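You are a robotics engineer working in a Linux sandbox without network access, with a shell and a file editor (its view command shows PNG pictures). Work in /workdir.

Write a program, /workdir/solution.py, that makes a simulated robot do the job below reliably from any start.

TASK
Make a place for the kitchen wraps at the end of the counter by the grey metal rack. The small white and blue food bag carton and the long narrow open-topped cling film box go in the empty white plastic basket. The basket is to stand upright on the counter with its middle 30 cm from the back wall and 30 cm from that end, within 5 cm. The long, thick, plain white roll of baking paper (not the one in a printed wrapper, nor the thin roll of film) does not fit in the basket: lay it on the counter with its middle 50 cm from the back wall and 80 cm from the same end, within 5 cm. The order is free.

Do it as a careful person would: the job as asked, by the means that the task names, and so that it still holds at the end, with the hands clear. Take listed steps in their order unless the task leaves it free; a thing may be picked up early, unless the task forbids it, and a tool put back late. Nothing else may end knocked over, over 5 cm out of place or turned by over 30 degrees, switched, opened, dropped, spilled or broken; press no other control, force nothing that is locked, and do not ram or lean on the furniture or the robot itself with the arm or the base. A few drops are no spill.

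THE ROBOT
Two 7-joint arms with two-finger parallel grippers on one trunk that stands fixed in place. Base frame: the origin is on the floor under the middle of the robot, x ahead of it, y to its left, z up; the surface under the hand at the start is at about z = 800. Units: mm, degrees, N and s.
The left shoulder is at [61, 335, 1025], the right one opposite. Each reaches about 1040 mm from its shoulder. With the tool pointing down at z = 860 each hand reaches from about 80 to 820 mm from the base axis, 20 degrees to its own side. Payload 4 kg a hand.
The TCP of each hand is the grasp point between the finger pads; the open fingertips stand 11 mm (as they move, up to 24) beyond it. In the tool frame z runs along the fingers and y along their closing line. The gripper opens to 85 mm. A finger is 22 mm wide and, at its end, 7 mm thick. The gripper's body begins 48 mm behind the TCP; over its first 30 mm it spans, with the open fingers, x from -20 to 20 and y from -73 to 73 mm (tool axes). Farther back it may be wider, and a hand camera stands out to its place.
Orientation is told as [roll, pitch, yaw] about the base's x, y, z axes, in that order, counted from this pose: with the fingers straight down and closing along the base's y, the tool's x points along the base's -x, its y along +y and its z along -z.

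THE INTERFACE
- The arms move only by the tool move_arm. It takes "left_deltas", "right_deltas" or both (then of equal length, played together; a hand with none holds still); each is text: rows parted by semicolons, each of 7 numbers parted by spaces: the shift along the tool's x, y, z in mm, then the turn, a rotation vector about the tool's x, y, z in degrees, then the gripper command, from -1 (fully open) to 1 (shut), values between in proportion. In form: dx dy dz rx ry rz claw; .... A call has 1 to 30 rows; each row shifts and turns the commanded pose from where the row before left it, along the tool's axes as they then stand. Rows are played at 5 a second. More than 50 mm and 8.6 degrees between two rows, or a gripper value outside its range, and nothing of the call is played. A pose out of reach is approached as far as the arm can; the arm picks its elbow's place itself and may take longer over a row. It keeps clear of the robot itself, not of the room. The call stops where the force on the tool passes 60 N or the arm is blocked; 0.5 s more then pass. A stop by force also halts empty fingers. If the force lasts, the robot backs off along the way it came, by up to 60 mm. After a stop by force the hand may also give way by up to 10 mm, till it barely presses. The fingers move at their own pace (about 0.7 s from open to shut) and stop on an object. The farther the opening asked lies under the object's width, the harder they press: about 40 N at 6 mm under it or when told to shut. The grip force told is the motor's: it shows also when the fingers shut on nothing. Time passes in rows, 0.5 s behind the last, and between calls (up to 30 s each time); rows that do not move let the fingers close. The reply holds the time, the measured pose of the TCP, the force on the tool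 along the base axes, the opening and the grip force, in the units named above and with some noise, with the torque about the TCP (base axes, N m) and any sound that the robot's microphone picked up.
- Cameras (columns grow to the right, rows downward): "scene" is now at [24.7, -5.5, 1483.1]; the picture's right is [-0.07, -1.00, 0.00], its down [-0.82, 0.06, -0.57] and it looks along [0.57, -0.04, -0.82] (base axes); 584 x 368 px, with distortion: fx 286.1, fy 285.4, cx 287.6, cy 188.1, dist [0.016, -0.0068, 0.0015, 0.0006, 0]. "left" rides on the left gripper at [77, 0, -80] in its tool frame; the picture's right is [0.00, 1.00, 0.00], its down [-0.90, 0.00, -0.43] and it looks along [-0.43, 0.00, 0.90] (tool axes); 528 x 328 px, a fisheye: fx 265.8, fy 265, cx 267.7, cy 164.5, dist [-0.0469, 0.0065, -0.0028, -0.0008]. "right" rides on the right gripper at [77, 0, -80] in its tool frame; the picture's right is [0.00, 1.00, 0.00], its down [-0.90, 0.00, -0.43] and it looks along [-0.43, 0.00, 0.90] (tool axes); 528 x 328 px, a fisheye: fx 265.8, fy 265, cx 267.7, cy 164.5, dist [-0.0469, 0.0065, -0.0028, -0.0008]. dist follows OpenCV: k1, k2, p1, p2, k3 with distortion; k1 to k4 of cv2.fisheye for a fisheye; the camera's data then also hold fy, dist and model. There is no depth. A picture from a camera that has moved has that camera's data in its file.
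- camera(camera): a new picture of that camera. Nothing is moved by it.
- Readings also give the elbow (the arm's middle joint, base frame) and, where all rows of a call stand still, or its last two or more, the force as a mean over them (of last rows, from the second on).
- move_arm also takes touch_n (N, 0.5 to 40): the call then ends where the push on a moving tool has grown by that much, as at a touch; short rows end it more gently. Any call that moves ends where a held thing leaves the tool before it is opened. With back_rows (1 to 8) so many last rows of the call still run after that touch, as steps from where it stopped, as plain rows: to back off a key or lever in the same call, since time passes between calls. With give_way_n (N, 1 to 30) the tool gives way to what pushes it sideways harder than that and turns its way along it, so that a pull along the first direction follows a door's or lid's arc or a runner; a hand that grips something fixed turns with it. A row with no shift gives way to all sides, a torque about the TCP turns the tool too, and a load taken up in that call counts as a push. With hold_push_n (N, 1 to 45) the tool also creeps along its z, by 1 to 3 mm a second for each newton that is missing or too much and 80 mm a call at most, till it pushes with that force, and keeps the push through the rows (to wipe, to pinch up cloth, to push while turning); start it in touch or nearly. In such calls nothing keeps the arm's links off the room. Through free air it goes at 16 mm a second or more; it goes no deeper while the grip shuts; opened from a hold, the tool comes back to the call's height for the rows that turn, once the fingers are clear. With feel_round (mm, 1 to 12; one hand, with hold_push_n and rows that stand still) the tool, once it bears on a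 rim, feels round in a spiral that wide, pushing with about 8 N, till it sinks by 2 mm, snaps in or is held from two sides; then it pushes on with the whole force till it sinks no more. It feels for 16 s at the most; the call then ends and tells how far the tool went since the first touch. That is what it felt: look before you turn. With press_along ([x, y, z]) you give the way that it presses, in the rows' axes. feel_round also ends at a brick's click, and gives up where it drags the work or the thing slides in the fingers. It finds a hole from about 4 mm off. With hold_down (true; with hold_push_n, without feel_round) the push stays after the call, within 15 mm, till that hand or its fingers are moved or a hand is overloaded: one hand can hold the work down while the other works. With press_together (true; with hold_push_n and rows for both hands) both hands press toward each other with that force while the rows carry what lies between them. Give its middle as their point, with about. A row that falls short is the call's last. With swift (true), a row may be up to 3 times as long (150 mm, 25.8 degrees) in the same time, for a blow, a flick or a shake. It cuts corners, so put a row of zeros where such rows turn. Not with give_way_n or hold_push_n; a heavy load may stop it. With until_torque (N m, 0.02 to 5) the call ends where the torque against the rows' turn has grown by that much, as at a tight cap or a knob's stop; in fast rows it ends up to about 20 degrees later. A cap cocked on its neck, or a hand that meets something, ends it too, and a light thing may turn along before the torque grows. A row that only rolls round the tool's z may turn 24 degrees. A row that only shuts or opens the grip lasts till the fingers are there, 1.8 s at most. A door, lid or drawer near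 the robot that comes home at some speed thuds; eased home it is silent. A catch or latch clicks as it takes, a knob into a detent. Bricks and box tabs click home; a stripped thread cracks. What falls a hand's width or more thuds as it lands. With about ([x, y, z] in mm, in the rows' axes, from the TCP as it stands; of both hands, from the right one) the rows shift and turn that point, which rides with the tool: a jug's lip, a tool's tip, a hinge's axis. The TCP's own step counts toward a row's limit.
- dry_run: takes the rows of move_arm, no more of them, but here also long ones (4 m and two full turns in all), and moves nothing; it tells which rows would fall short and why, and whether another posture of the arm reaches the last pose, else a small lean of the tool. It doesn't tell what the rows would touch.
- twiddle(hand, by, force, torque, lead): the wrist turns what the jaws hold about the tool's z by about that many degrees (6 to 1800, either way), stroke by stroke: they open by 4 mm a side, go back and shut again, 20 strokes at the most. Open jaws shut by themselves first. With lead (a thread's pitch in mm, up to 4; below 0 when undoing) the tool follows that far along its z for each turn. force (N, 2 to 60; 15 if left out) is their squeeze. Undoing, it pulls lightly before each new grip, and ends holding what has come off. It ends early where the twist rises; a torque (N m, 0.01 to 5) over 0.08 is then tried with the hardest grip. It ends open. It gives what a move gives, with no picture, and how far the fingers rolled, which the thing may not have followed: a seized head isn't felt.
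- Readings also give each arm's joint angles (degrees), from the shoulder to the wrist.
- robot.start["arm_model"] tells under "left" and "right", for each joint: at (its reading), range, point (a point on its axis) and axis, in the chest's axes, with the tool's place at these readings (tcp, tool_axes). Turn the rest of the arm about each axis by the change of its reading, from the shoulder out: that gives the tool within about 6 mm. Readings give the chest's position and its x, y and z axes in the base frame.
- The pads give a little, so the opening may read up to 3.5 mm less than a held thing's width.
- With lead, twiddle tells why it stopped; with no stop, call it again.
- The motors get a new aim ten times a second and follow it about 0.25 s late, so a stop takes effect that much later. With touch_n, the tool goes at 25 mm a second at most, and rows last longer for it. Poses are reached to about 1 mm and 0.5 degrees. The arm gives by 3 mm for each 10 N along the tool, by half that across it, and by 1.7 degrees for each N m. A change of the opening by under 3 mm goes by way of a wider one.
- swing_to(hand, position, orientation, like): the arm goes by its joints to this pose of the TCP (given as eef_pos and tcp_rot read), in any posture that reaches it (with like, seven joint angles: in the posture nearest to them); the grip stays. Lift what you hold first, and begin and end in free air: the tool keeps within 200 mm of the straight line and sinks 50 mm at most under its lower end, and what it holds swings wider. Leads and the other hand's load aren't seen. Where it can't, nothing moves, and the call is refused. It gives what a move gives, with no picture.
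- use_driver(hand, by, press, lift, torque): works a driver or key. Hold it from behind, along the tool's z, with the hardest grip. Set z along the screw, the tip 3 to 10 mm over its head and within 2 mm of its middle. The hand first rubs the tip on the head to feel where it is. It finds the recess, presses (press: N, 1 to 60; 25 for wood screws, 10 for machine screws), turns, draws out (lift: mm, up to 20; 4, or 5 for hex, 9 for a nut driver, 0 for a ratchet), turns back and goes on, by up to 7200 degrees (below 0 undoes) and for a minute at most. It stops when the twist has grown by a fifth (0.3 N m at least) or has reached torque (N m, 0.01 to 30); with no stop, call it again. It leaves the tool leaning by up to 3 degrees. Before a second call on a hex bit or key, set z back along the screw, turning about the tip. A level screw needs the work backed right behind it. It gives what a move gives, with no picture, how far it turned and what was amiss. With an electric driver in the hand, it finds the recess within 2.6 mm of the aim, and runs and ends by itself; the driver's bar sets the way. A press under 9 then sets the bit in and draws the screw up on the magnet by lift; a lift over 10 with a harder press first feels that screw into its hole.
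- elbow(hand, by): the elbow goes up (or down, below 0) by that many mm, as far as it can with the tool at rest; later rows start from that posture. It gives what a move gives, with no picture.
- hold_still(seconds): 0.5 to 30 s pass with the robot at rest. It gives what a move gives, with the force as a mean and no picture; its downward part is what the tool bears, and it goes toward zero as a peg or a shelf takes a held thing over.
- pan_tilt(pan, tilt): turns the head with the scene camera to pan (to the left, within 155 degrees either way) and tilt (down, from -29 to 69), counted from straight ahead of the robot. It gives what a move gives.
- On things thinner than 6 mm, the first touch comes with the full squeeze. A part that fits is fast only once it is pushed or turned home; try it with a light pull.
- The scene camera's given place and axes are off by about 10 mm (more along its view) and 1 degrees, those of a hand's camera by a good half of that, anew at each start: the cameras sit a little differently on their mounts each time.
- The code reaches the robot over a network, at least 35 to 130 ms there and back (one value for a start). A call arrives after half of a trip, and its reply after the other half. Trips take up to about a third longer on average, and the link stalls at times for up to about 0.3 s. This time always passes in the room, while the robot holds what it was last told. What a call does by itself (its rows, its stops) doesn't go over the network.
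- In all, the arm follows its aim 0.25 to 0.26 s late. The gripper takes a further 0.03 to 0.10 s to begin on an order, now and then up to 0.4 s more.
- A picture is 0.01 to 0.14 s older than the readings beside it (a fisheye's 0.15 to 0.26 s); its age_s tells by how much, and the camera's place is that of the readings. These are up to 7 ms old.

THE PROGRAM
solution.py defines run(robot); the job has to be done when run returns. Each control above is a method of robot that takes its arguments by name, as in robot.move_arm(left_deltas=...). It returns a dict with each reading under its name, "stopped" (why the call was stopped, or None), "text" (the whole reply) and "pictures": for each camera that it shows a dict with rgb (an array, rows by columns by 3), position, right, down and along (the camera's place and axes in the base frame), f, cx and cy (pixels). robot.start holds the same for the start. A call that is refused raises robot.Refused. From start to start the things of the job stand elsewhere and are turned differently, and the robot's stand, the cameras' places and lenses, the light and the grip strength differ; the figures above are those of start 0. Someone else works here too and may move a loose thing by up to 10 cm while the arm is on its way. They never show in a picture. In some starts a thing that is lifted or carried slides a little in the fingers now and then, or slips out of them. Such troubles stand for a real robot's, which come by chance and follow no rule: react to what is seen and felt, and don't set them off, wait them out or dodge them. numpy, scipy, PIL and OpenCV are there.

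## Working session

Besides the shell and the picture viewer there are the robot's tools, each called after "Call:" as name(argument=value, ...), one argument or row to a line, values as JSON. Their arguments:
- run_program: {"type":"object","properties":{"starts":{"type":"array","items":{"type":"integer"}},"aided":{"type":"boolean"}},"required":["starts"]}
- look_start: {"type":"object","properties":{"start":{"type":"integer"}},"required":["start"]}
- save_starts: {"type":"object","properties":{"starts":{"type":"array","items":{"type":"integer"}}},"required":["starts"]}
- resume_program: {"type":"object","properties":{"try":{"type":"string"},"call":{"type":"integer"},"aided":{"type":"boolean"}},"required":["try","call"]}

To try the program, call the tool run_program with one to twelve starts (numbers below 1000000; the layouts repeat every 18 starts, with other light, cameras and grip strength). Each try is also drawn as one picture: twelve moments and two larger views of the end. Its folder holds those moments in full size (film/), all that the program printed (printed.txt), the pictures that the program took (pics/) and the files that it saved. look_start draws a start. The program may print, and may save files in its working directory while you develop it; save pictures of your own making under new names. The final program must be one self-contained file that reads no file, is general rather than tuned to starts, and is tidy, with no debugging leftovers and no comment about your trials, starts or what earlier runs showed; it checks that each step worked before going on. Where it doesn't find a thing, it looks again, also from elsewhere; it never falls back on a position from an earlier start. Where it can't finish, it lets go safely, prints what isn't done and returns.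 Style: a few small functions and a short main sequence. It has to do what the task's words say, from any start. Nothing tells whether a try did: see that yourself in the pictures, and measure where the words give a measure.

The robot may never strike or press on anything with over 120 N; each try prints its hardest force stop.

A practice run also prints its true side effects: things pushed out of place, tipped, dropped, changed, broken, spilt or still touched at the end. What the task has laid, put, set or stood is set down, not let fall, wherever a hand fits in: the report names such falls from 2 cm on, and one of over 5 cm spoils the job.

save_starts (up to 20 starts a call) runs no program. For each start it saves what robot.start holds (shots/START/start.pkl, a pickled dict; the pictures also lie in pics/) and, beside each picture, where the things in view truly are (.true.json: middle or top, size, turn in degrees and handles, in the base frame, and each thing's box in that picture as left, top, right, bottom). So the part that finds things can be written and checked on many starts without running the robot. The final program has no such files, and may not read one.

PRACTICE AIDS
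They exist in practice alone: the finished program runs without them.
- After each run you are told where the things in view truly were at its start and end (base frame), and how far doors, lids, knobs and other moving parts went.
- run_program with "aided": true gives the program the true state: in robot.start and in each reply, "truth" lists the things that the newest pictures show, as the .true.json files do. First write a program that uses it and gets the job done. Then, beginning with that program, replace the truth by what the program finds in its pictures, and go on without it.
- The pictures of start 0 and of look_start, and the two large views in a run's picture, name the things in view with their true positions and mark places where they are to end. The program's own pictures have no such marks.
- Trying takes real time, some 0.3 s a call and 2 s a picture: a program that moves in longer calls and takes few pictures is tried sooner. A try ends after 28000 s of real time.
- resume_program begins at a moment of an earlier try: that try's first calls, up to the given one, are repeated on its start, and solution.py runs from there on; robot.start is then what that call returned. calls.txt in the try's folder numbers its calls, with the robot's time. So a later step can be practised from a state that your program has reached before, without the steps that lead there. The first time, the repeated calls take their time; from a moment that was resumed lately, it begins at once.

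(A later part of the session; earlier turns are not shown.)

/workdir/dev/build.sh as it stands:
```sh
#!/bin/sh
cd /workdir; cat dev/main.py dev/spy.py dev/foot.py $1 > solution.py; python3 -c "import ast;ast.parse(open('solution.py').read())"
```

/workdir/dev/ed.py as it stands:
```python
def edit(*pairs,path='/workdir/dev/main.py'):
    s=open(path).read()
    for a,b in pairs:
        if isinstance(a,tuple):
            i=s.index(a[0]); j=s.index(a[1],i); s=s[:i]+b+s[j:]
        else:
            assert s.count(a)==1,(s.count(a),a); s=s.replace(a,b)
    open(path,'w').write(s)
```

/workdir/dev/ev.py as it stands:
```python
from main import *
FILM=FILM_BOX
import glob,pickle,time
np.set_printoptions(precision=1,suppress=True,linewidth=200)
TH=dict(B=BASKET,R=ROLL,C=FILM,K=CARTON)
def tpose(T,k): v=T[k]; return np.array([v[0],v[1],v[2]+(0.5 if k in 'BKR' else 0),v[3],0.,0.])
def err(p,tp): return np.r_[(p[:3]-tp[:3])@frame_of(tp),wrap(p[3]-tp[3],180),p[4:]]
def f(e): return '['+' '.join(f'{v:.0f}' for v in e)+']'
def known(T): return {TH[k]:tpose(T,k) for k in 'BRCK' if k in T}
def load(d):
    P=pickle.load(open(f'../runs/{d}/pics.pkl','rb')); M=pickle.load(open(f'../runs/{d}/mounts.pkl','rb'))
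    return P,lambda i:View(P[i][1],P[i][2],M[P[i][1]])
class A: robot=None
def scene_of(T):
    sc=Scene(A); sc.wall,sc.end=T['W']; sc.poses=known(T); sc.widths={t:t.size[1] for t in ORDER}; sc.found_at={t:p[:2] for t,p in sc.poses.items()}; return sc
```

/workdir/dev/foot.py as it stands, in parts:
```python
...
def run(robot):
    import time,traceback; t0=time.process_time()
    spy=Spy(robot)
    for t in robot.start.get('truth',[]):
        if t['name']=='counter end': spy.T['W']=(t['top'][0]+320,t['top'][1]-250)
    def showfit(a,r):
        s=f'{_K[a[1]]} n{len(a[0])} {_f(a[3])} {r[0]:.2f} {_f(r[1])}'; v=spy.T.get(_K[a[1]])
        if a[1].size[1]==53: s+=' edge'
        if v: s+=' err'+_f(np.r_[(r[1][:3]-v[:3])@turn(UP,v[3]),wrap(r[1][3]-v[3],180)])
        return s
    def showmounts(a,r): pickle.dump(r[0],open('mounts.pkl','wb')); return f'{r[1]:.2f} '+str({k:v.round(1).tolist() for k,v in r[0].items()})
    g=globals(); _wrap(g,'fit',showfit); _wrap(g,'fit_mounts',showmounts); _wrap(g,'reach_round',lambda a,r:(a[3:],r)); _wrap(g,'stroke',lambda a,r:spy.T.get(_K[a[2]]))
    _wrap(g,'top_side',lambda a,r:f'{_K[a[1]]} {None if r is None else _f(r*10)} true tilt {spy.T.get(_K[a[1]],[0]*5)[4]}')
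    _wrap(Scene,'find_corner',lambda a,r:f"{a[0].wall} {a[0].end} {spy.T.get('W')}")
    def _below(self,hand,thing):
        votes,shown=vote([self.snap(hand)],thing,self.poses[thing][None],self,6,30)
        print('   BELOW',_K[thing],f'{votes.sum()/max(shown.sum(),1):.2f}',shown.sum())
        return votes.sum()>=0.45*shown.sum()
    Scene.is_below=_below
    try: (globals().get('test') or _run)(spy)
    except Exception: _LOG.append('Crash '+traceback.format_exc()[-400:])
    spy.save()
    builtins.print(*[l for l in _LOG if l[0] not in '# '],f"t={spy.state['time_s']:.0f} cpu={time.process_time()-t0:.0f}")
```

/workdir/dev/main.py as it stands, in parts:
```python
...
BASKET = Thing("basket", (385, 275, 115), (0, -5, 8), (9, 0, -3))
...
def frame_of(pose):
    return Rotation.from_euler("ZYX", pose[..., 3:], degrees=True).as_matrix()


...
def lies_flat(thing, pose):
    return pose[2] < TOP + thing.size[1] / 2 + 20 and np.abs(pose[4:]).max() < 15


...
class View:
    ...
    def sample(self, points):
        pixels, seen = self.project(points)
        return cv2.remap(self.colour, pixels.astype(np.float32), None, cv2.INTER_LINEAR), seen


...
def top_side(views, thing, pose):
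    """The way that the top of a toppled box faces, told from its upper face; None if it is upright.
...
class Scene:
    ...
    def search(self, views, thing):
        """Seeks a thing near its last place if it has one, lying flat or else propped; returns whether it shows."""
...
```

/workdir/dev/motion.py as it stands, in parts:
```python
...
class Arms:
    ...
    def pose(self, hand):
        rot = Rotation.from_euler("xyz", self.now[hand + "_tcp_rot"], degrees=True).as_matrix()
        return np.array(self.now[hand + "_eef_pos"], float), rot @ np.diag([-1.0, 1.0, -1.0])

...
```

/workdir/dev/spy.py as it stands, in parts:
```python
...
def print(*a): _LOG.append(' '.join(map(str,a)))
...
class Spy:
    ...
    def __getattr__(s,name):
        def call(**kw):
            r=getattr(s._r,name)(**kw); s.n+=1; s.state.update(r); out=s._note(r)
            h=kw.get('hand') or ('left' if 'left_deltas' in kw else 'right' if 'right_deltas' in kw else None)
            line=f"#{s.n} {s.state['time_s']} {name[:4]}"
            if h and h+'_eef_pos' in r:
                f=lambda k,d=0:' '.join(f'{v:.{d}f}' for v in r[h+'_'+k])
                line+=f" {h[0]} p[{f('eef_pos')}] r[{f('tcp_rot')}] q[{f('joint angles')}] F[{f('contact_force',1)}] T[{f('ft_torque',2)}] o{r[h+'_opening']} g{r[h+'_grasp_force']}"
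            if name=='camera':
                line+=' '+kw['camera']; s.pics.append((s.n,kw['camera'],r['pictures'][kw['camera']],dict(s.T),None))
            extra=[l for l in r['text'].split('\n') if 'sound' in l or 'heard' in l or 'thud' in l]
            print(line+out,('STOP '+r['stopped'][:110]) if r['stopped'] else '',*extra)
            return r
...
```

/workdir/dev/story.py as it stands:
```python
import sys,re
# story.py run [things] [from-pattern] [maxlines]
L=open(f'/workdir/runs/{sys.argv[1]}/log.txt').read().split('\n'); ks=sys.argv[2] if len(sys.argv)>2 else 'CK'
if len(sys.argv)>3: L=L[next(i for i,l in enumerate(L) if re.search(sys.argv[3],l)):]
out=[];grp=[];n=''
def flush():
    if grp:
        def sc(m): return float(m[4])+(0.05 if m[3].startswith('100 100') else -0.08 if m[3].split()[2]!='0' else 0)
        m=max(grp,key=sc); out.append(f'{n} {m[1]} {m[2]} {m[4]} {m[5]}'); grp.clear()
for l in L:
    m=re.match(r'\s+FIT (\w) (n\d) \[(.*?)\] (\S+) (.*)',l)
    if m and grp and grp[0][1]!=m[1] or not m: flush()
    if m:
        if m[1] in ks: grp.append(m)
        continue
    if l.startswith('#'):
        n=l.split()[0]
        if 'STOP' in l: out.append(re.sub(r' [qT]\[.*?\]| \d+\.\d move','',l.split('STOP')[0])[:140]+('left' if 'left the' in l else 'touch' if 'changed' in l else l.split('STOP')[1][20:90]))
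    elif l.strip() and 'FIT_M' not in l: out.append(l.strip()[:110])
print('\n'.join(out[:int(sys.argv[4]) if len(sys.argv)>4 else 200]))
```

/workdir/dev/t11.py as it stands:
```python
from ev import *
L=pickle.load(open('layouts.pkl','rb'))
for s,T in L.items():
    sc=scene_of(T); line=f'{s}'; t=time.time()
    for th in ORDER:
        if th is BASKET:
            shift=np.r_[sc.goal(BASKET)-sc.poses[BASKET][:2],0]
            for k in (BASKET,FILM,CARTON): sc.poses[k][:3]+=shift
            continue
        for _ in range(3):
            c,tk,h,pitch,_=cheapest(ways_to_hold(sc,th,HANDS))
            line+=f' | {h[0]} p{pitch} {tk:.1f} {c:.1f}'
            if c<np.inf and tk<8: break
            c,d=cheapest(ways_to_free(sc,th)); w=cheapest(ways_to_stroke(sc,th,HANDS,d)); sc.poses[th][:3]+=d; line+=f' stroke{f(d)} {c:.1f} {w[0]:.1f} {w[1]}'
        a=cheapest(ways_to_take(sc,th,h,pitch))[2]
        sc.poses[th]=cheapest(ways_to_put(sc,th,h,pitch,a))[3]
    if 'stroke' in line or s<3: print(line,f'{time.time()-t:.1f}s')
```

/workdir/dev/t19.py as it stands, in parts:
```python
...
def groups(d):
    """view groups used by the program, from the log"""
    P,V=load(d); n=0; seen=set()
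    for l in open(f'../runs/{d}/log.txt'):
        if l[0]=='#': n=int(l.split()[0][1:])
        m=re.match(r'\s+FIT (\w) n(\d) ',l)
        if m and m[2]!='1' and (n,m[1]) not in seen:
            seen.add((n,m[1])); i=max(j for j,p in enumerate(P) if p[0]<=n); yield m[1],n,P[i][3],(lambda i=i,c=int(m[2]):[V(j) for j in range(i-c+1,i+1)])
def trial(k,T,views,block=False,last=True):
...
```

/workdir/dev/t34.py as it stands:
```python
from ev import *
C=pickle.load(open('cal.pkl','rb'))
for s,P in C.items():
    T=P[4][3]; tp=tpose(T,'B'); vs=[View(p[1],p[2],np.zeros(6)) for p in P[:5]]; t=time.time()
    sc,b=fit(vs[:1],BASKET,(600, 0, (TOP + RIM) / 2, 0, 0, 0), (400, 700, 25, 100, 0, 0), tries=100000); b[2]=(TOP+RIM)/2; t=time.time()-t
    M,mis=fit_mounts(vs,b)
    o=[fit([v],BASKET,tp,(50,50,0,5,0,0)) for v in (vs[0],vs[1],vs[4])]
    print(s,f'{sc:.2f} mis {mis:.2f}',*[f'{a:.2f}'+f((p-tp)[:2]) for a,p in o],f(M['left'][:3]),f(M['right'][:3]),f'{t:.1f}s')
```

```bash
cd /workdir/dev; python3 - <<'E'
from ed import edit
edit(('contrast = (contrast + np.tanh(step @ np.float32(thing.on_basket))) / 2','contrast = 0.7 * contrast + 0.5 * np.tanh(step @ np.float32(thing.on_basket))'),
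('if misfit < 1.0:','if misfit < 0.65:'))
E
cat > t35.py <<'E'
from ev import *
from t19 import groups,trial
import sys
for d in sys.argv[1:]:
    o=[]
    for k,n,T,views in groups(d):
        if k=='B' and n<340:
            vs=views(); s,e,w=trial(k,T,vs); o.append(f'n{len(vs)}:{s:.2f}/{np.hypot(*e[:2]):.0f}')
    print(d,*o)
E
python3 t35.py 013_start0 014_start3 014_start4 014_start5 014_start8 014_start34 023_start1 024_start7 020_start12; python3 t34.py | cut -c1-60 | tail -5
```

```text
013_start0 n5:0.74/1 n2:0.83/4 n2:0.87/0 n2:0.82/2 n2:1.14/1 n2:1.16/1 n2:0.80/4 n2:1.10/0 n5:0.71/2
014_start3 n5:0.74/2 n2:0.80/2 n2:0.60/21 n2:0.87/2 n2:1.08/1 n2:1.11/1 n2:0.54/6 n2:1.10/1 n5:0.67/2
014_start4 n5:0.80/1 n2:0.95/1 n2:0.86/0 n2:0.91/1 n2:1.03/1 n2:1.12/1 n2:0.88/1 n2:1.09/1 n5:0.70/2 n5:0.69/2 n5:0.64/2 n2:1.11/2 n2:0.58/2 n5:0.70/2 n2:0.94/2 n2:0.57/2 n2:0.92/2 n5:0.70/2
014_start5 n5:0.74/2 n2:0.78/2 n2:0.64/5 n2:0.72/1 n2:0.87/2 n2:1.13/2 n2:0.68/2 n2:1.07/3 n5:0.55/3
014_start8 n5:0.80/1 n2:0.88/2 n2:0.69/2 n2:0.89/1 n2:0.94/2 n2:0.77/1 n2:1.14/2 n2:0.79/2 n2:1.08/3 n5:0.70/2
014_start34 n5:0.72/1 n2:0.90/1 n2:0.84/4 n5:0.80/1 n2:0.78/7 n2:0.85/2 n2:1.14/2 n2:0.64/2 n2:1.09/2 n5:0.55/0
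023_start1 n5:0.87/2 n5:0.87/2 n5:0.78/2 n2:0.85/1 n5:0.89/2
024_start7 n5:0.68/2 n5:0.75/2 n2:0.82/2 n5:0.64/1 n2:0.72/2 n2:0.71/2 n2:1.01/2 n2:0.70/4 n2:1.00/3 n5:0.55/3
020_start12 n5:0.71/1 n5:0.76/3 n5:0.73/2 n5:0.70/1 n2:0.90/2 n5:0.85/3 n5:0.80/3 n5:0.77/2 n5:0.83/2 n5:0.78/2
5 0.84 mis 0.30 0.89[-1 1] 0.90[-1 1] 0.93[-2 0] [-4 4 7] [-
10 0.99 mis 0.19 0.93[-1 0] 0.81[-2 0] 0.90[-1 -0] [2 2 4] [
12 1.00 mis 0.18 0.87[2 -1] 0.81[-2 -1] 0.79[-2 -1] [-1 2 5]
7 1.02 mis 0.21 0.86[3 -0] 0.88[-1 1] 0.86[-2 0] [7 -1 -10] 
9 0.91 mis 0.15 0.85[-0 0] 0.86[-2 1] 0.74[-1 2] [1 4 -2] [2
```

```bash
cd /workdir/dev; for d in 014_start3 014_start5 014_start34 024_start7; do echo $d $(grep -E "FIT B n[25]" ../runs/$d/log.txt | sed -E 's/.*FIT B (n.) \[[^]]*\] ([0-9.]+).*err\[(\S+ \S+).*/\1:\2(\3)/'); done
cat > t36.py <<'E'
from ev import *
from t19 import groups,trial
import sys,main
G=[]
for d in '014_start3 014_start4 014_start5 014_start34 024_start7'.split():
    for k,n,T,views in groups(d):
        if k=='B' and n<340:
            vs=views()
            if len(vs)==5 or vs[-1].camera=='scene': G.append((d,n,T,vs))
for w in ((0,-5,8),(4,-5,8),(6,0,3)):
    object.__setattr__(BASKET,'on_counter',w); o=[]
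    for d,n,T,vs in G:
        s,e,_=trial('B',T,vs); o.append(f'{s:.2f}/{np.hypot(*e[:2]):.0f}'[1:]+(f'({d} {n})' if np.hypot(*e[:2])>8 else ''))
    print(w,*o)
E
python3 t36.py
```

```text
014_start3 n5:0.91(-2 2) n2:0.95(1 1) n2:0.56(3 2) n2:0.89(1 0) n2:1.00(1 0) n2:1.00(0 -0) n2:0.67(2 2) n2:0.99(1 1) n5:0.92(1 -2)
014_start5 n5:0.90(-2 -0) n2:0.93(1 -1) n2:0.59(2 1) n2:0.85(1 1) n2:0.76(-1 0) n2:1.00(1 1) n2:0.93(1 -0) n2:0.98(0 2) n5:0.66(3 0)
014_start34 n5:0.91(-3 -0) n2:0.94(0 0) n2:0.79(-3 -1) n5:0.89(-2 -1) n2:0.89(1 -0) n2:0.76(0 1) n2:1.00(-1 0) n2:0.64(-0 1) n2:1.00(-0 0) n5:0.79(0 -1)
024_start7 n5:0.91(2 -2) n5:0.82(0 -2) n2:0.89(1 -0) n5:0.91(3 -2) n2:0.78(0 -1) n2:0.78(1 -2) n2:0.98(-0 -2) n2:0.90(-2 -2) n2:0.98(-1 -1) n5:0.89(0 2)
(0, -5, 8) .74/2 .80/2 .87/2 .54/6 .67/2 .80/1 .95/1 .91/1 .88/1 .70/2 .69/2 .64/2 .58/2 .70/2 .57/2 .70/2 .74/2 .78/2 .72/1 .68/2 .55/3 .72/1 .90/1 .80/1 .78/7 .64/2 .55/0 .68/2 .75/2 .82/2 .64/1 .72/2 .71/2 .70/4 .55/3
(4, -5, 8) .78/3 .82/1 .89/2 .59/7 .72/2 .80/1 .94/1 .91/1 .88/1 .74/1 .74/2 .69/2 .64/2 .75/2 .64/2 .75/2 .74/2 .81/1 .73/2 .72/2 .59/2 .75/1 .91/1 .82/1 .79/6 .67/2 .60/0 .70/2 .77/2 .83/2 .66/2 .74/2 .72/2 .74/4 .62/4
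(6, 0, 3) .78/3 .82/2 .89/2 .59/7 .73/2 .79/1 .93/1 .90/1 .88/1 .75/1 .74/2 .70/2 .64/1 .76/2 .64/2 .75/2 .74/2 .81/1 .73/2 .72/2 .60/2 .76/1 .92/1 .82/1 .78/6 .67/2 .59/0 .71/2 .77/2 .83/2 .67/1 .74/2 .71/2 .74/4 .63/4
```

```bash
cd /workdir/dev; python3 - <<'E'
from ed import edit
edit(('contrast = 0.7 * contrast + 0.5 * np.tanh(step @ np.float32(thing.on_basket))','''wall_shows = ((view.eye - edge) * out).sum(-1) < 0
            contrast += 0.5 * np.tanh(step @ np.float32(thing.on_basket)).clip(0) * wall_shows'''))
E
sed -i 's/,(6,0,3))/)/' t36.py; python3 t36.py;  python3 t34.py | cut -c1-60 | tail -5; python3 t35.py 014_start3 014_start5
```

```text
(0, -5, 8) .14/2 .22/1 .17/2 .84/2 .10/4 .13/1 .21/1 .14/0 .12/1 .08/2 .07/1 .03/3 .98/3 .08/2 .99/2 .08/1 .14/2 .20/2 .11/2 .10/1 .81/3 .11/1 .28/1 .17/0 .18/0 .86/2 .94/2 .08/2 .10/2 .18/1 .05/2 .05/2 .05/2 .06/3 .00/2
(4, -5, 8) .19/3 .24/1 .19/2 .90/2 .17/4 .16/3 .22/1 .15/1 .17/2 .15/2 .15/0 .12/3 .10/4 .15/2 .11/3 .15/1 .15/4 .25/2 .13/1 .18/2 .84/2 .15/1 .30/1 .21/0 .19/0 .91/2 .01/3 .12/2 .12/2 .19/2 .11/3 .07/1 .05/3 .11/4 .09/3
5 1.17 mis 0.29 1.16[0 1] 1.13[-1 1] 1.18[-2 1] [-4 4 7] [-2
10 1.14 mis 0.18 1.12[-1 0] 1.02[-2 0] 1.13[-1 -0] [2 2 4] [
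12 1.20 mis 0.19 1.19[-3 -1] 1.03[-2 -1] 1.02[-2 -1] [-1 2 5
7 1.18 mis 0.22 1.20[-2 0] 1.12[-1 1] 1.12[-2 -0] [8 -1 -10]
9 1.22 mis 0.15 1.20[-3 1] 1.08[-2 1] 0.92[-1 1] [1 4 -2] [2
014_start3 n5:1.14/2 n2:1.22/1 n2:0.78/2 n2:1.17/2 n2:1.38/1 n2:1.41/1 n2:0.84/2 n2:1.40/1 n5:1.10/4
014_start5 n5:1.14/2 n2:1.20/2 n2:0.89/39 n2:1.11/2 n2:1.11/2 n2:1.44/2 n2:1.10/1 n2:1.37/3 n5:0.81/3
```

```bash
cd /workdir/dev; python3 - <<'E'
from ed import edit
edit(("            r=getattr(s._r,name)(**kw);","            if s.n>=CAP: raise RuntimeError('call cap')\n            r=getattr(s._r,name)(**kw);"),("_LOG=[]\n","_LOG=[]; CAP=420\n"),path='/workdir/dev/spy.py')
edit(("'Crash '+traceback.format_exc()[-400:]","'Crash '+traceback.format_exc()[-12 if spy.n>=CAP else -400:]"),path='/workdir/dev/foot.py')
E
./build.sh; python3 t11.py; rm -f ../runs/027_start9/pics.pkl; df -h /workdir | tail -1
```

```text
0 | l p0 -1.1 3.0 | r p30 -0.3 8.5 | l p10 -0.9 -0.5 0.4s
1 | l p10 -1.0 2.1 | l p-10 inf inf stroke[-73 -53 0] 1.5 1.3 left | r p40 -0.2 5.9 | l p10 -0.8 -0.1 1.3s
2 | l p10 0.2 3.1 | r p10 -1.1 2.6 | l p10 -1.0 -0.3 0.4s
/dev/vda        252G  3.9G   78G   5% /
```

Call:
run_program(
  starts=[27,13,14,15,17,20,24,11,16,28,30,25],
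  aided=true,
)

```text
start 27: the program ran to its end; ended at 436 s after 205 calls; force stops 0; side effects: none; picture: runs/028_start27/film.png
truly, at the start (base frame, mm): food bag carton middle [634.0, -38.0, 826.0], turned 172.0 degrees; white basket top [352.0, -62.0, 804.0], turned -90.0 degrees; cling film box middle [298.0, 360.0, 824.0], turned -136.0 degrees; white basket middle [352.0, -62.0, 857.0], turned -90.0 degrees; counter end top [630.0, -450.0, 800.0], turned -90.0 degrees; unwrapped baking paper roll middle [460.0, 192.0, 825.0], turned 1.0 degrees; black counter top [560.0, 440.0, 800.0], turned -90.0 degrees; carton flap middle [542.0, -26.0, 824.0], turned to 0.0 degrees (shut 0.0, open 170.0); kitchen scale tare button middle [645.0, 340.0, 819.0], slid to -0.0 (shut 0.0, open 2.0)
truly, at the end (base frame, mm): food bag carton middle [612.0, -402.0, 830.0], turned -89.0 degrees; white basket top [650.0, -402.0, 804.0], turned -89.0 degrees; cling film box middle [685.0, -401.0, 832.0], turned -89.0 degrees; white basket middle [650.0, -402.0, 857.0], turned -89.0 degrees; counter end top [630.0, -450.0, 800.0], turned -90.0 degrees; unwrapped baking paper roll middle [453.0, 104.0, 825.0], turned 0.0 degrees; black counter top [560.0, 440.0, 800.0], turned -90.0 degrees; large folded baking paper sheet middle [397.0, 750.0, 800.0], its own corners [[318.0, 570.0, 800.0], [318.0, 570.0, 800.0], [317.0, 930.0, 800.0], [317.0, 930.0, 800.0]], 52% lying open
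truly, parts that move: carton flap turns from 0 (shut) to 170 (open) degrees: 0 at the start, 0 to 0 on the way, 0 at the end; kitchen scale tare button slides from 0 (shut) to 2 (open) mm: -0 at the start, -0 to -0 on the way, -0 at the end; right wide cupboard door turns from 0 (shut) to 108 (open) degrees: 0 at the start, 0 to 0 on the way, 0 at the end; second drawer slides from 0 (shut) to 595 (open) mm: 0 at the start, 0 to 0 on the way, 0 at the end; third drawer slides from 0 (shut) to 595 (open) mm: 0 at the start, 0 to 0 on the way, 0 at the end
Everything is in place. t=436 cpu=41

start 13: the program ran to its end; ended at 423 s after 212 calls; force stops 0; side effects: none; picture: runs/028_start13/film.png
truly, at the start (base frame, mm): food bag carton middle [799.0, 80.0, 826.0], turned 3.0 degrees; white basket top [444.0, 30.0, 804.0], turned -151.0 degrees; cling film box middle [373.0, 521.0, 824.0], turned 9.0 degrees; white basket middle [444.0, 30.0, 857.0], turned -151.0 degrees; counter end top [680.0, -400.0, 800.0], turned -90.0 degrees; unwrapped baking paper roll middle [746.0, 285.0, 825.0], turned 0.0 degrees; black counter top [610.0, 490.0, 800.0], turned -90.0 degrees
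truly, at the end (base frame, mm): food bag carton middle [719.0, -382.0, 830.0], turned -152.0 degrees; white basket top [702.0, -350.0, 804.0], turned -151.0 degrees; cling film box middle [683.0, -317.0, 832.0], turned 28.0 degrees; white basket middle [702.0, -350.0, 857.0], turned -151.0 degrees; unwrapped baking paper roll middle [501.0, 151.0, 825.0], turned 7.0 degrees; black counter top [610.0, 490.0, 800.0], turned -90.0 degrees; large folded baking paper sheet middle [447.0, 800.0, 800.0], its own corners [[368.0, 620.0, 800.0], [368.0, 620.0, 800.0], [367.0, 980.0, 800.0], [367.0, 980.0, 800.0]], 52% lying open
truly, parts that move: kitchen scale tare button slides from 0 (shut) to 2 (open) mm: -0 at the start, -0 to -0 on the way, -0 at the end; carton flap turns from 0 (shut) to 170 (open) degrees: 0 at the start, 0 to 0 on the way, 0 at the end; kettle switch turns from 0 (shut) to 14 (open) degrees: 0 at the start, 0 to 0 on the way, 0 at the end; right wide cupboard door turns from 0 (shut) to 108 (open) degrees: 0 at the start, 0 to 0 on the way, 0 at the end; second drawer slides from 0 (shut) to 595 (open) mm: 0 at the start, 0 to 0 on the way, 0 at the end; third drawer slides from 0 (shut) to 595 (open) mm: 0 at the start, 0 to 0 on the way, 0 at the end
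Looking again: the baking paper roll slipped out. Everything is in place. t=422 cpu=46

start 14: the program ran to its end; ended at 423 s after 209 calls; force stops 0; side effects: none; picture: runs/028_start14/film.png
truly, at the start (base frame, mm): food bag carton middle [807.0, -18.0, 826.0], turned 25.0 degrees; white basket top [500.0, -34.0, 804.0], turned -90.0 degrees; cling film box middle [556.0, 412.0, 824.0], turned -130.0 degrees; white basket middle [500.0, -34.0, 857.0], turned -90.0 degrees; counter end top [730.0, -400.0, 800.0], turned -90.0 degrees; unwrapped baking paper roll middle [765.0, 201.0, 825.0], turned 0.0 degrees; black counter top [660.0, 490.0, 800.0], turned -90.0 degrees
truly, at the end (base frame, mm): food bag carton middle [709.0, -350.0, 830.0], turned 91.0 degrees; white basket top [746.0, -350.0, 804.0], turned -89.0 degrees; cling film box middle [783.0, -349.0, 832.0], turned 91.0 degrees; white basket middle [746.0, -350.0, 857.0], turned -89.0 degrees; unwrapped baking paper roll middle [549.0, 152.0, 826.0], turned 0.0 degrees; black counter top [660.0, 490.0, 800.0], turned -90.0 degrees
truly, parts that move: kitchen scale tare button slides from 0 (shut) to 2 (open) mm: -0 at the start, -0 to -0 on the way, -0 at the end; carton flap turns from 0 (shut) to 170 (open) degrees: 0 at the start, 0 to 0.2 on the way, 0 at the end; kettle switch turns from 0 (shut) to 14 (open) degrees: 0 at the start, 0 to 0 on the way, 0 at the end; second drawer slides from 0 (shut) to 595 (open) mm: 0 at the start, 0 to 0 on the way, 0 at the end; third drawer slides from 0 (shut) to 595 (open) mm: 0 at the start, 0 to 0 on the way, 0 at the end
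Looking again: the food bag carton slipped out. Everything is in place. t=423 cpu=41

start 15: the program ran to its end; ended at 476 s after 224 calls; force stops 0; side effects: none; picture: runs/028_start15/film.png
truly, at the start (base frame, mm): food bag carton middle [808.0, -153.0, 826.0], turned -45.0 degrees; white basket top [459.0, -79.0, 804.0], turned 98.0 degrees; cling film box middle [416.0, 454.0, 824.0], turned 10.0 degrees; white basket middle [459.0, -79.0, 857.0], turned 98.0 degrees; counter end top [680.0, -500.0, 800.0], turned -90.0 degrees; unwrapped baking paper roll middle [617.0, 185.0, 825.0], turned 0.0 degrees; black counter top [610.0, 390.0, 800.0], turned -90.0 degrees; kitchen scale tare button middle [629.0, 291.0, 819.0], slid to -0.0 (shut 0.0, open 2.0)
truly, at the end (base frame, mm): food bag carton middle [661.0, -453.0, 830.0], turned 97.0 degrees; white basket top [700.0, -448.0, 804.0], turned 98.0 degrees; cling film box middle [740.0, -443.0, 833.0], turned -82.0 degrees; white basket middle [700.0, -448.0, 857.0], turned 98.0 degrees; counter end top [680.0, -500.0, 800.0], turned -90.0 degrees; unwrapped baking paper roll middle [500.0, 53.0, 825.0], turned 0.0 degrees; black counter top [610.0, 390.0, 800.0], turned -90.0 degrees; large folded baking paper sheet middle [447.0, 700.0, 800.0], its own corners [[368.0, 520.0, 800.0], [368.0, 520.0, 800.0], [367.0, 880.0, 800.0], [367.0, 880.0, 800.0]], 52% lying open
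truly, parts that move: kitchen scale tare button slides from 0 (shut) to 2 (open) mm: -0 at the start, -0 to -0 on the way, -0 at the end; carton flap turns from 0 (shut) to 170 (open) degrees: 0 at the start, 0 to 0 on the way, 0 at the end; kettle switch turns from 0 (shut) to 14 (open) degrees: 0 at the start, 0 to 0 on the way, 0 at the end; right wide cupboard door turns from 0 (shut) to 108 (open) degrees: 0 at the start, 0 to 0 on the way, 0 at the end; second drawer slides from 0 (shut) to 595 (open) mm: 0 at the start, 0 to 0 on the way, 0 at the end; third drawer slides from 0 (shut) to 595 (open) mm: 0 at the start, 0 to 0 on the way, 0 at the end
Looking again: the cling film box has moved. Everything is in place. t=476 cpu=54

start 17: the program ran to its end; ended at 353 s after 172 calls; force stops 0; side effects: none; picture: runs/028_start17/film.png
truly, at the start (base frame, mm): food bag carton middle [807.0, -31.0, 826.0], turned -10.0 degrees; white basket top [440.0, 52.0, 804.0], turned -173.0 degrees; cling film box middle [387.0, 440.0, 824.0], turned -119.0 degrees; white basket middle [440.0, 52.0, 857.0], turned -173.0 degrees; counter end top [680.0, -400.0, 800.0], turned -90.0 degrees; unwrapped baking paper roll middle [754.0, 285.0, 825.0], turned 0.0 degrees; black counter top [610.0, 490.0, 800.0], turned -90.0 degrees
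truly, at the end (base frame, mm): food bag carton middle [701.0, -386.0, 830.0], turned 7.0 degrees; white basket top [700.0, -349.0, 804.0], turned -173.0 degrees; cling film box middle [695.0, -312.0, 832.0], turned -173.0 degrees; white basket middle [700.0, -349.0, 857.0], turned -173.0 degrees; counter end top [680.0, -400.0, 800.0], turned -90.0 degrees; unwrapped baking paper roll middle [501.0, 151.0, 825.0], turned 0.0 degrees; black counter top [610.0, 490.0, 800.0], turned -90.0 degrees; large folded baking paper sheet middle [447.0, 800.0, 800.0], its own corners [[368.0, 620.0, 800.0], [368.0, 620.0, 800.0], [367.0, 980.0, 800.0], [367.0, 980.0, 800.0]], 52% lying open
truly, parts that move: kitchen scale tare button slides from 0 (shut) to 2 (open) mm: -0 at the start, -0 to -0 on the way, -0 at the end; carton flap turns from 0 (shut) to 170 (open) degrees: 0 at the start, 0 to 0 on the way, 0 at the end; kettle switch turns from 0 (shut) to 14 (open) degrees: 0 at the start, 0 to 0 on the way, 0 at the end; right wide cupboard door turns from 0 (shut) to 108 (open) degrees: 0 at the start, 0 to 0 on the way, 0 at the end; second drawer slides from 0 (shut) to 595 (open) mm: 0 at the start, 0 to 0 on the way, 0 at the end; third drawer slides from 0 (shut) to 595 (open) mm: 0 at the start, 0 to 0 on the way, 0 at the end
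Everything is in place. t=353 cpu=35

start 20: the program ran to its end; ended at 530 s after 259 calls; force stops 0; side effects: none; picture: runs/028_start20/film.png
truly, at the start (base frame, mm): food bag carton middle [715.0, -115.0, 826.0], turned -176.0 degrees; white basket top [372.0, -6.0, 804.0], turned -95.0 degrees; cling film box middle [371.0, 356.0, 824.0], turned -136.0 degrees; white basket middle [372.0, -6.0, 857.0], turned -95.0 degrees; counter end top [630.0, -450.0, 800.0], turned -90.0 degrees; unwrapped baking paper roll middle [733.0, 129.0, 825.0], turned -176.0 degrees; black counter top [560.0, 440.0, 800.0], turned -90.0 degrees; carton flap middle [622.0, -122.0, 824.0], turned to 0.0 degrees (shut 0.0, open 170.0); kitchen scale tare button middle [677.0, 286.0, 819.0], slid to -0.0 (shut 0.0, open 2.0)
truly, at the end (base frame, mm): food bag carton middle [614.0, -393.0, 830.0], turned -94.0 degrees; white basket top [652.0, -397.0, 804.0], turned -95.0 degrees; cling film box middle [688.0, -400.0, 832.0], turned -94.0 degrees; white basket middle [652.0, -397.0, 857.0], turned -95.0 degrees; counter end top [630.0, -450.0, 800.0], turned -90.0 degrees; unwrapped baking paper roll middle [455.0, 102.0, 825.0], turned -176.0 degrees; black counter top [560.0, 440.0, 800.0], turned -90.0 degrees; large folded baking paper sheet middle [397.0, 750.0, 800.0], its own corners [[318.0, 570.0, 800.0], [318.0, 570.0, 800.0], [317.0, 930.0, 800.0], [317.0, 930.0, 800.0]], 52% lying open
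truly, parts that move: carton flap turns from 0 (shut) to 170 (open) degrees: 0 at the start, 0 to 0 on the way, 0 at the end; kitchen scale tare button slides from 0 (shut) to 2 (open) mm: -0 at the start, -0 to -0 on the way, -0 at the end; kettle switch turns from 0 (shut) to 14 (open) degrees: 0 at the start, 0 to 0 on the way, 0 at the end; right wide cupboard door turns from 0 (shut) to 108 (open) degrees: 0 at the start, 0 to 0 on the way, 0 at the end; second drawer slides from 0 (shut) to 595 (open) mm: 0 at the start, 0 to 0 on the way, 0 at the end; third drawer slides from 0 (shut) to 595 (open) mm: 0 at the start, 0 to 0 on the way, 0 at the end
Looking again: the cling film box slipped out. Looking again: the cling film box slipped out. Everything is in place. t=530 cpu=54

start 24: the program ran to its end; ended at 367 s after 172 calls; force stops 0; side effects: none; picture: runs/028_start24/film.png
truly, at the start (base frame, mm): food bag carton middle [761.0, 96.0, 826.0], turned 91.0 degrees; white basket top [449.0, -22.0, 804.0], turned 84.0 degrees; cling film box middle [295.0, 442.0, 824.0], turned 38.0 degrees; white basket middle [449.0, -22.0, 857.0], turned 84.0 degrees; counter end top [630.0, -450.0, 800.0], turned -90.0 degrees; unwrapped baking paper roll middle [605.0, 235.0, 825.0], turned 0.0 degrees; black counter top [560.0, 440.0, 800.0], turned -90.0 degrees; kitchen scale tare button middle [617.0, 340.0, 819.0], slid to -0.0 (shut 0.0, open 2.0)
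truly, at the end (base frame, mm): food bag carton middle [614.0, -397.0, 830.0], turned 85.0 degrees; white basket top [653.0, -399.0, 804.0], turned 85.0 degrees; cling film box middle [689.0, -402.0, 832.0], turned 85.0 degrees; white basket middle [653.0, -399.0, 857.0], turned 85.0 degrees; counter end top [630.0, -450.0, 800.0], turned -90.0 degrees; unwrapped baking paper roll middle [453.0, 102.0, 825.0], turned 0.0 degrees; black counter top [560.0, 440.0, 800.0], turned -90.0 degrees; large folded baking paper sheet middle [397.0, 750.0, 800.0], its own corners [[318.0, 570.0, 800.0], [318.0, 570.0, 800.0], [317.0, 930.0, 800.0], [317.0, 930.0, 800.0]], 52% lying open
truly, parts that move: kitchen scale tare button slides from 0 (shut) to 2 (open) mm: -0 at the start, -0 to -0 on the way, -0 at the end; carton flap turns from 0 (shut) to 170 (open) degrees: 0 at the start, 0 to 0 on the way, 0 at the end; kettle switch turns from 0 (shut) to 14 (open) degrees: 0 at the start, 0 to 0 on the way, 0 at the end; right wide cupboard door turns from 0 (shut) to 108 (open) degrees: 0 at the start, 0 to 0 on the way, 0 at the end; second drawer slides from 0 (shut) to 595 (open) mm: 0 at the start, 0 to 0 on the way, 0 at the end; third drawer slides from 0 (shut) to 595 (open) mm: 0 at the start, 0 to 0 on the way, 0 at the end
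Everything is in place. t=367 cpu=38

start 11: the program ran to its end; ended at 358 s after 174 calls; force stops 0; side effects: none; picture: runs/028_start11/film.png
truly, at the start (base frame, mm): food bag carton middle [864.0, -119.0, 826.0], turned 161.0 degrees; white basket top [458.0, -49.0, 804.0], turned 90.0 degrees; cling film box middle [370.0, 336.0, 824.0], turned -106.0 degrees; white basket middle [458.0, -49.0, 857.0], turned 90.0 degrees; counter end top [680.0, -500.0, 800.0], turned -90.0 degrees; unwrapped baking paper roll middle [646.0, 6.0, 825.0], turned -94.0 degrees; black counter top [610.0, 390.0, 800.0], turned -90.0 degrees; kitchen scale tare button middle [686.0, 290.0, 819.0], slid to -0.0 (shut 0.0, open 2.0)
truly, at the end (base frame, mm): food bag carton middle [655.0, -447.0, 830.0], turned -88.0 degrees; white basket top [694.0, -448.0, 804.0], turned 92.0 degrees; cling film box middle [731.0, -447.0, 832.0], turned -88.0 degrees; white basket middle [694.0, -448.0, 857.0], turned 92.0 degrees; counter end top [680.0, -500.0, 800.0], turned -90.0 degrees; unwrapped baking paper roll middle [500.0, 53.0, 825.0], turned -93.0 degrees; black counter top [610.0, 390.0, 800.0], turned -90.0 degrees; large folded baking paper sheet middle [447.0, 700.0, 800.0], its own corners [[368.0, 520.0, 800.0], [368.0, 520.0, 800.0], [367.0, 880.0, 800.0], [367.0, 880.0, 800.0]], 52% lying open
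truly, parts that move: kitchen scale tare button slides from 0 (shut) to 2 (open) mm: -0 at the start, -0 to -0 on the way, -0 at the end; carton flap turns from 0 (shut) to 170 (open) degrees: 0 at the start, 0 to 0 on the way, 0 at the end; kettle switch turns from 0 (shut) to 14 (open) degrees: 0 at the start, 0 to 0 on the way, 0 at the end; right wide cupboard door turns from 0 (shut) to 108 (open) degrees: 0 at the start, 0 to 0 on the way, 0 at the end; second drawer slides from 0 (shut) to 595 (open) mm: 0 at the start, 0 to 0 on the way, 0 at the end; third drawer slides from 0 (shut) to 595 (open) mm: 0 at the start, 0 to 0 on the way, 0 at the end
Everything is in place. t=358 cpu=36

start 16: the program ran to its end; ended at 405 s after 196 calls; force stops 0; side effects: none; picture: runs/028_start16/film.png
truly, at the start (base frame, mm): food bag carton middle [857.0, -146.0, 826.0], turned -166.0 degrees; white basket top [420.0, 35.0, 804.0], turned 98.0 degrees; cling film box middle [478.0, 426.0, 824.0], turned 9.0 degrees; white basket middle [420.0, 35.0, 857.0], turned 98.0 degrees; counter end top [730.0, -450.0, 800.0], turned -90.0 degrees; unwrapped baking paper roll middle [717.0, 95.0, 825.0], turned 68.0 degrees; black counter top [660.0, 440.0, 800.0], turned -90.0 degrees; kitchen scale tare button middle [699.0, 340.0, 819.0], slid to -0.0 (shut 0.0, open 2.0)
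truly, at the end (base frame, mm): food bag carton middle [712.0, -402.0, 830.0], turned -81.0 degrees; white basket top [747.0, -396.0, 804.0], turned 98.0 degrees; cling film box middle [784.0, -390.0, 832.0], turned -82.0 degrees; white basket middle [747.0, -396.0, 857.0], turned 98.0 degrees; unwrapped baking paper roll middle [548.0, 103.0, 825.0], turned 68.0 degrees; black counter top [660.0, 440.0, 800.0], turned -90.0 degrees
truly, parts that move: kitchen scale tare button slides from 0 (shut) to 2 (open) mm: -0 at the start, -0 to -0 on the way, -0 at the end; carton flap turns from 0 (shut) to 170 (open) degrees: 0 at the start, 0 to 0 on the way, 0 at the end; kettle switch turns from 0 (shut) to 14 (open) degrees: 0 at the start, 0 to 0 on the way, 0 at the end; right wide cupboard door turns from 0 (shut) to 108 (open) degrees: 0 at the start, 0 to 0 on the way, 0 at the end; front dust tab turns from 0 (shut) to 150 (open) degrees: 0 at the start, 0 to 0 on the way, 0 at the end; second drawer slides from 0 (shut) to 595 (open) mm: 0 at the start, 0 to 0 on the way, 0 at the end; third drawer slides from 0 (shut) to 595 (open) mm: 0 at the start, 0 to 0 on the way, 0 at the end
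Everything is in place. t=404 cpu=40

start 28: the program ran to its end; ended at 481 s after 240 calls; force stops 0; side effects: none; picture: runs/028_start28/film.png
truly, at the start (base frame, mm): food bag carton middle [757.0, 52.0, 826.0], turned 98.0 degrees; white basket top [469.0, -28.0, 804.0], turned 171.0 degrees; cling film box middle [507.0, 336.0, 824.0], turned -167.0 degrees; white basket middle [469.0, -28.0, 857.0], turned 171.0 degrees; counter end top [680.0, -400.0, 800.0], turned -90.0 degrees; unwrapped baking paper roll middle [633.0, 223.0, 825.0], turned -177.0 degrees; black counter top [610.0, 490.0, 800.0], turned -90.0 degrees
truly, at the end (base frame, mm): food bag carton middle [693.0, -388.0, 830.0], turned 173.0 degrees; white basket top [701.0, -351.0, 804.0], turned 172.0 degrees; cling film box middle [706.0, -312.0, 832.0], turned 172.0 degrees; white basket middle [701.0, -351.0, 857.0], turned 172.0 degrees; counter end top [680.0, -400.0, 800.0], turned -90.0 degrees; unwrapped baking paper roll middle [500.0, 151.0, 825.0], turned -175.0 degrees; black counter top [610.0, 490.0, 800.0], turned -90.0 degrees; large folded baking paper sheet middle [447.0, 800.0, 800.0], its own corners [[368.0, 620.0, 800.0], [368.0, 620.0, 800.0], [367.0, 980.0, 800.0], [367.0, 980.0, 800.0]], 52% lying open
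truly, parts that move: carton flap turns from 0 (shut) to 170 (open) degrees: 0 at the start, 0 to 0 on the way, 0 at the end; kitchen scale tare button slides from 0 (shut) to 2 (open) mm: -0 at the start, -0 to -0 on the way, -0 at the end; second drawer slides from 0 (shut) to 595 (open) mm: 0 at the start, 0 to 0 on the way, 0 at the end; kettle switch turns from 0 (shut) to 14 (open) degrees: 0 at the start, 0 to 0 on the way, 0 at the end; third drawer slides from 0 (shut) to 595 (open) mm: 0 at the start, 0 to 0 on the way, 0 at the end
Looking again: the baking paper roll slipped out. Looking again: the baking paper roll slipped out. Everything is in place. t=481 cpu=50

start 30: the program ran to its end; ended at 344 s after 172 calls; force stops 0; side effects: none; picture: runs/028_start30/film.png
truly, at the start (base frame, mm): food bag carton middle [771.0, -66.0, 826.0], turned -11.0 degrees; white basket top [436.0, -92.0, 804.0], turned -9.0 degrees; cling film box middle [352.0, 375.0, 824.0], turned 133.0 degrees; white basket middle [436.0, -92.0, 857.0], turned -9.0 degrees; counter end top [630.0, -500.0, 800.0], turned -90.0 degrees; unwrapped baking paper roll middle [665.0, 129.0, 825.0], turned 0.0 degrees; black counter top [560.0, 390.0, 800.0], turned -90.0 degrees
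truly, at the end (base frame, mm): food bag carton middle [645.0, -486.0, 830.0], turned -9.0 degrees; white basket top [655.0, -450.0, 804.0], turned -9.0 degrees; cling film box middle [661.0, -412.0, 832.0], turned 172.0 degrees; white basket middle [655.0, -450.0, 857.0], turned -9.0 degrees; counter end top [630.0, -500.0, 800.0], turned -90.0 degrees; unwrapped baking paper roll middle [454.0, 52.0, 825.0], turned 0.0 degrees; black counter top [560.0, 390.0, 800.0], turned -90.0 degrees; large folded baking paper sheet middle [397.0, 700.0, 800.0], its own corners [[318.0, 520.0, 800.0], [318.0, 520.0, 800.0], [317.0, 880.0, 800.0], [317.0, 880.0, 800.0]], 52% lying open
truly, parts that move: kitchen scale tare button slides from 0 (shut) to 2 (open) mm: -0 at the start, -0 to -0 on the way, -0 at the end; carton flap turns from 0 (shut) to 170 (open) degrees: 0 at the start, 0 to 0 on the way, 0 at the end; kettle switch turns from 0 (shut) to 14 (open) degrees: 0 at the start, 0 to 0 on the way, 0 at the end; right wide cupboard door turns from 0 (shut) to 108 (open) degrees: 0 at the start, 0 to 0 on the way, 0 at the end; second drawer slides from 0 (shut) to 595 (open) mm: 0 at the start, 0 to 0 on the way, 0 at the end; third drawer slides from 0 (shut) to 595 (open) mm: 0 at the start, 0 to 0 on the way, 0 at the end
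Everything is in place. t=344 cpu=31

start 25: the program ran to its end; ended at 350 s after 172 calls; force stops 0; side effects: none; picture: runs/028_start25/film.png
truly, at the start (base frame, mm): food bag carton middle [727.0, -163.0, 826.0], turned 119.0 degrees; white basket top [400.0, -72.0, 804.0], turned -90.0 degrees; cling film box middle [503.0, 376.0, 824.0], turned 114.0 degrees; white basket middle [400.0, -72.0, 857.0], turned -90.0 degrees; counter end top [630.0, -450.0, 800.0], turned -90.0 degrees; unwrapped baking paper roll middle [729.0, 50.0, 825.0], turned 21.0 degrees; black counter top [560.0, 440.0, 800.0], turned -90.0 degrees
truly, at the end (base frame, mm): food bag carton middle [621.0, -392.0, 830.0], turned -91.0 degrees; white basket top [659.0, -395.0, 804.0], turned -91.0 degrees; cling film box middle [693.0, -395.0, 832.0], turned 89.0 degrees; white basket middle [659.0, -395.0, 857.0], turned -91.0 degrees; counter end top [630.0, -450.0, 800.0], turned -90.0 degrees; unwrapped baking paper roll middle [448.0, 101.0, 825.0], turned 21.0 degrees; black counter top [560.0, 440.0, 800.0], turned -90.0 degrees; large folded baking paper sheet middle [397.0, 750.0, 800.0], its own corners [[318.0, 570.0, 800.0], [318.0, 570.0, 800.0], [317.0, 930.0, 800.0], [317.0, 930.0, 800.0]], 52% lying open
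truly, parts that move: carton flap turns from 0 (shut) to 170 (open) degrees: 0 at the start, 0 to 0 on the way, 0 at the end; kitchen scale tare button slides from 0 (shut) to 2 (open) mm: -0 at the start, -0 to -0 on the way, -0 at the end; kettle switch turns from 0 (shut) to 14 (open) degrees: 0 at the start, 0 to 0 on the way, 0 at the end; kettle lid turns from 0 (shut) to 82 (open) degrees: -0 at the start, -0 to -0 on the way, -0 at the end; second drawer slides from 0 (shut) to 595 (open) mm: 0 at the start, 0 to 0 on the way, 0 at the end; rear dust tab turns from 0 (shut) to 150 (open) degrees: 0 at the start, 0 to 0 on the way, 0 at the end; third drawer slides from 0 (shut) to 595 (open) mm: 0 at the start, 0 to 0 on the way, 0 at the end
Everything is in place. t=350 cpu=34
```

```bash
cd /workdir/dev; cp main.py main_v18.py; for s in 27 16; do python3 story.py 028_start$s CK '^#40' 14; echo; done; grep -h "FIT_M" ../runs/028*/log.txt | cut -c14-19 | tr '\n' ' '; grep -h "BELOW" ../runs/028*/log.txt | awk '{print $2,$3}' | sort | tr '\n' ' '; grep -h TOP_SIDE ../runs/028*/log.txt | sort | uniq -c
```

```text
#40 C n5 0.88 [299 360 824 45 0 0] err[-1 0 0 1]
#40 K n5 0.96 [634 -38 826 -8 0 0] err[-0 -0 0 -0]
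#47 C n2 0.81 [305 365 805 44 1 -2] err[-9 1 -19 -0]
TOP_SIDE C None true tilt 0
#52 l p[309 360 850] r[-0 20 -46] F[0.3 -0.7 0.4] o3.7 g0.0 touch
STROKE (313, 344, 824, -137, 0, 48)
#73 C n5 0.91 [313 344 824 43 0 0] err[-0 0 0 -0]
#73 K n5 0.96 [634 -38 826 -7 0 0] err[0 0 0 1]
#80 C n2 0.84 [315 345 824 43 0 0] err[-2 1 0 0]
TOP_SIDE C None true tilt 0
BELOW C 0.99 35
REACH_ROUND (('left', 10), np.True_)
#93 l p[387 -65 841] r[0 10 90] F[-0.3 -0.8 -2.3] o47.8 g21.7 C(387, -66, 832, -90, 0, 50) B(352, -66, 858, -90, 0, 115) touch
#102 C n2 0.84 [388 -66 824 -90 0 0] err[0 1 -8 -0]

#40 C n5 0.86 [478 426 824 9 0 0] err[0 -0 0 -0]
#40 K n5 0.93 [856 -145 826 14 0 0] err[1 -1 0 0]
#47 C n2 0.84 [479 424 824 9 0 0] err[1 -2 0 0]
TOP_SIDE C None true tilt 0
BELOW C 0.96 40
REACH_ROUND (('left', 10), np.True_)
#60 l p[457 41 838] r[-0 10 98] F[-0.6 -0.1 -3.4] o48.3 g22.4 C(457, 43, 832, -82, 0, 49) B(420, 37, 858, 98, 0, 115) touch
#69 C n2 0.86 [457 42 824 98 0 0] err[0 0 -8 0]
TOP_SIDE C [10 1 -0] true tilt 0
#85 C n5 0.77 [456 43 830 98 0 0] err[-2 -1 -2 0]
#85 K n5 0.94 [857 -145 826 14 0 0] err[-0 -1 0 0]
#92 C n2 0.78 [455 42 830 98 0 0] err[-1 -2 -2 0]
TOP_SIDE C None true tilt 0
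#99 K n2 1.13 [856 -145 826 14 0 0] err[1 -1 0 0]

 0.19   0.25   0.20   0.22   0.36   0.21   0.29   0.18   0.26   0.15   0.22   0.17  C 0.04 C 0.80 C 0.86 C 0.87 C 0.93 C 0.95 C 0.95 C 0.96 C 0.98 C 0.99 C 0.99 C 0.99 C 0.99 C 0.99 C 1.00 K 1.09 K 1.16 K 1.16 K 1.16 K 1.18 K 1.19 K 1.19 K 1.19 K 1.19 K 1.19 K 1.19 K 1.19 K 1.19 R 0.87 R 0.89 R 0.89 R 0.92 R 1.00 R 1.00 R 1.00 R 1.02 R 1.03 R 1.03 R 1.03 R 1.04 R 1.04 R 1.06 R 1.06      24    TOP_SIDE B None true tilt 0
     24    TOP_SIDE C None true tilt 0
      3    TOP_SIDE C None true tilt 1
      1    TOP_SIDE C None true tilt 2
      1    TOP_SIDE C [-10 -1 -0] true tilt 0
      1    TOP_SIDE C [10 -1 -0] true tilt 0
      1    TOP_SIDE C [10 1 -0] true tilt 0
     25    TOP_SIDE K None true tilt 0
     26    TOP_SIDE R None true tilt 0
      1    TOP_SIDE R None true tilt 1
```

```bash
cd /workdir/dev; cat > t37.py <<'E'
from ev import *
import main,sys,re,os
from t19 import groups
ims=[];out=[]
for d in sorted(os.listdir('../runs')):
    if not os.path.exists(f'../runs/{d}/pics.pkl') or not d.startswith(tuple(sys.argv[1:])): continue
    for k,n,T,views in groups(d):
        if k!='C' or 'W' not in T or n>420: continue
        vs=views()
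        if len(vs) not in (2,3): continue
        sc=scene_of(T); sc.set_down={FILM}; sc.search(vs,FILM); pose=sc.poses.get(FILM)
        if pose is None or not lies_flat(FILM,pose): continue
        shares = np.stack(np.meshgrid(np.linspace(-0.48, 0.48, 80), np.linspace(-0.4, 0.4, 24), 0.5), -1)[:, :, 0]
        row=[];ink=gap=0;tex=[]
        for v in vs[:2]:
            col,seen=v.sample(pose[:3]+shares*FILM.size@frame_of(pose).T)
            row.append(cv2.resize(((np.exp(col[...,2::-1])-12)*seen[...,None]).clip(0,255).astype(np.uint8),None,fx=3,fy=2))
            tint,b=col[...,1]-col[...,0],col[...,1].max(0); ink=np.maximum(ink,np.clip(20*(tint-np.quantile(tint,0.35)-0.07),0,1)*seen); gap=max(gap,np.ptp(b[:10]),np.ptp(b[-10:]))
            b=np.median(col[...,1],0); tex.append(max(np.ptp(b[:10]),np.ptp(b[-10:])))
        out.append((T['C'][4]>45,round(float(ink.mean()),3),round(float(gap),2),round(float(max(tex)),2)))
        if (top_side(vs,FILM,pose) is not None)!=(T['C'][4]>45):
            print(d,n,out[-1]); im=np.hstack(row); ims.append(np.pad(im,((2,2),(4,4),(0,0))))
o=np.array(out,float)
for t in (0,1):
    m=o[o[:,0]==t]; print(t,len(m),'ink',np.sort(m[:,1])[::1 if t else -1][:8].tolist(),'gap',np.sort(m[:,2])[::-1 if t else 1][:6].tolist(),'med',np.sort(m[:,3])[::-1 if t else 1][:6].tolist())
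if ims: cv2.imwrite('/tmp/a.png',cv2.resize(np.vstack(ims),None,fx=2,fy=2))
E
python3 t37.py 028 024_start10 017
```

```text
028_start15 99 (False, 0.0, 0.3, 0.76)
028_start20 135 (False, 0.0, 0.27, 0.82)
0 33 ink [0.002, 0.001, 0.001, 0.001, 0.0, 0.0, 0.0, 0.0] gap [0.27, 0.3, 0.31, 0.34, 0.35, 0.36] med [0.62, 0.76, 0.76, 0.77, 0.79, 0.79]
1 14 ink [0.0, 0.0, 0.0, 0.0, 0.0, 0.0, 0.0, 0.0] gap [0.45, 0.18, 0.12, 0.06, 0.06, 0.06] med [0.59, 0.58, 0.46, 0.13, 0.07, 0.07]
```

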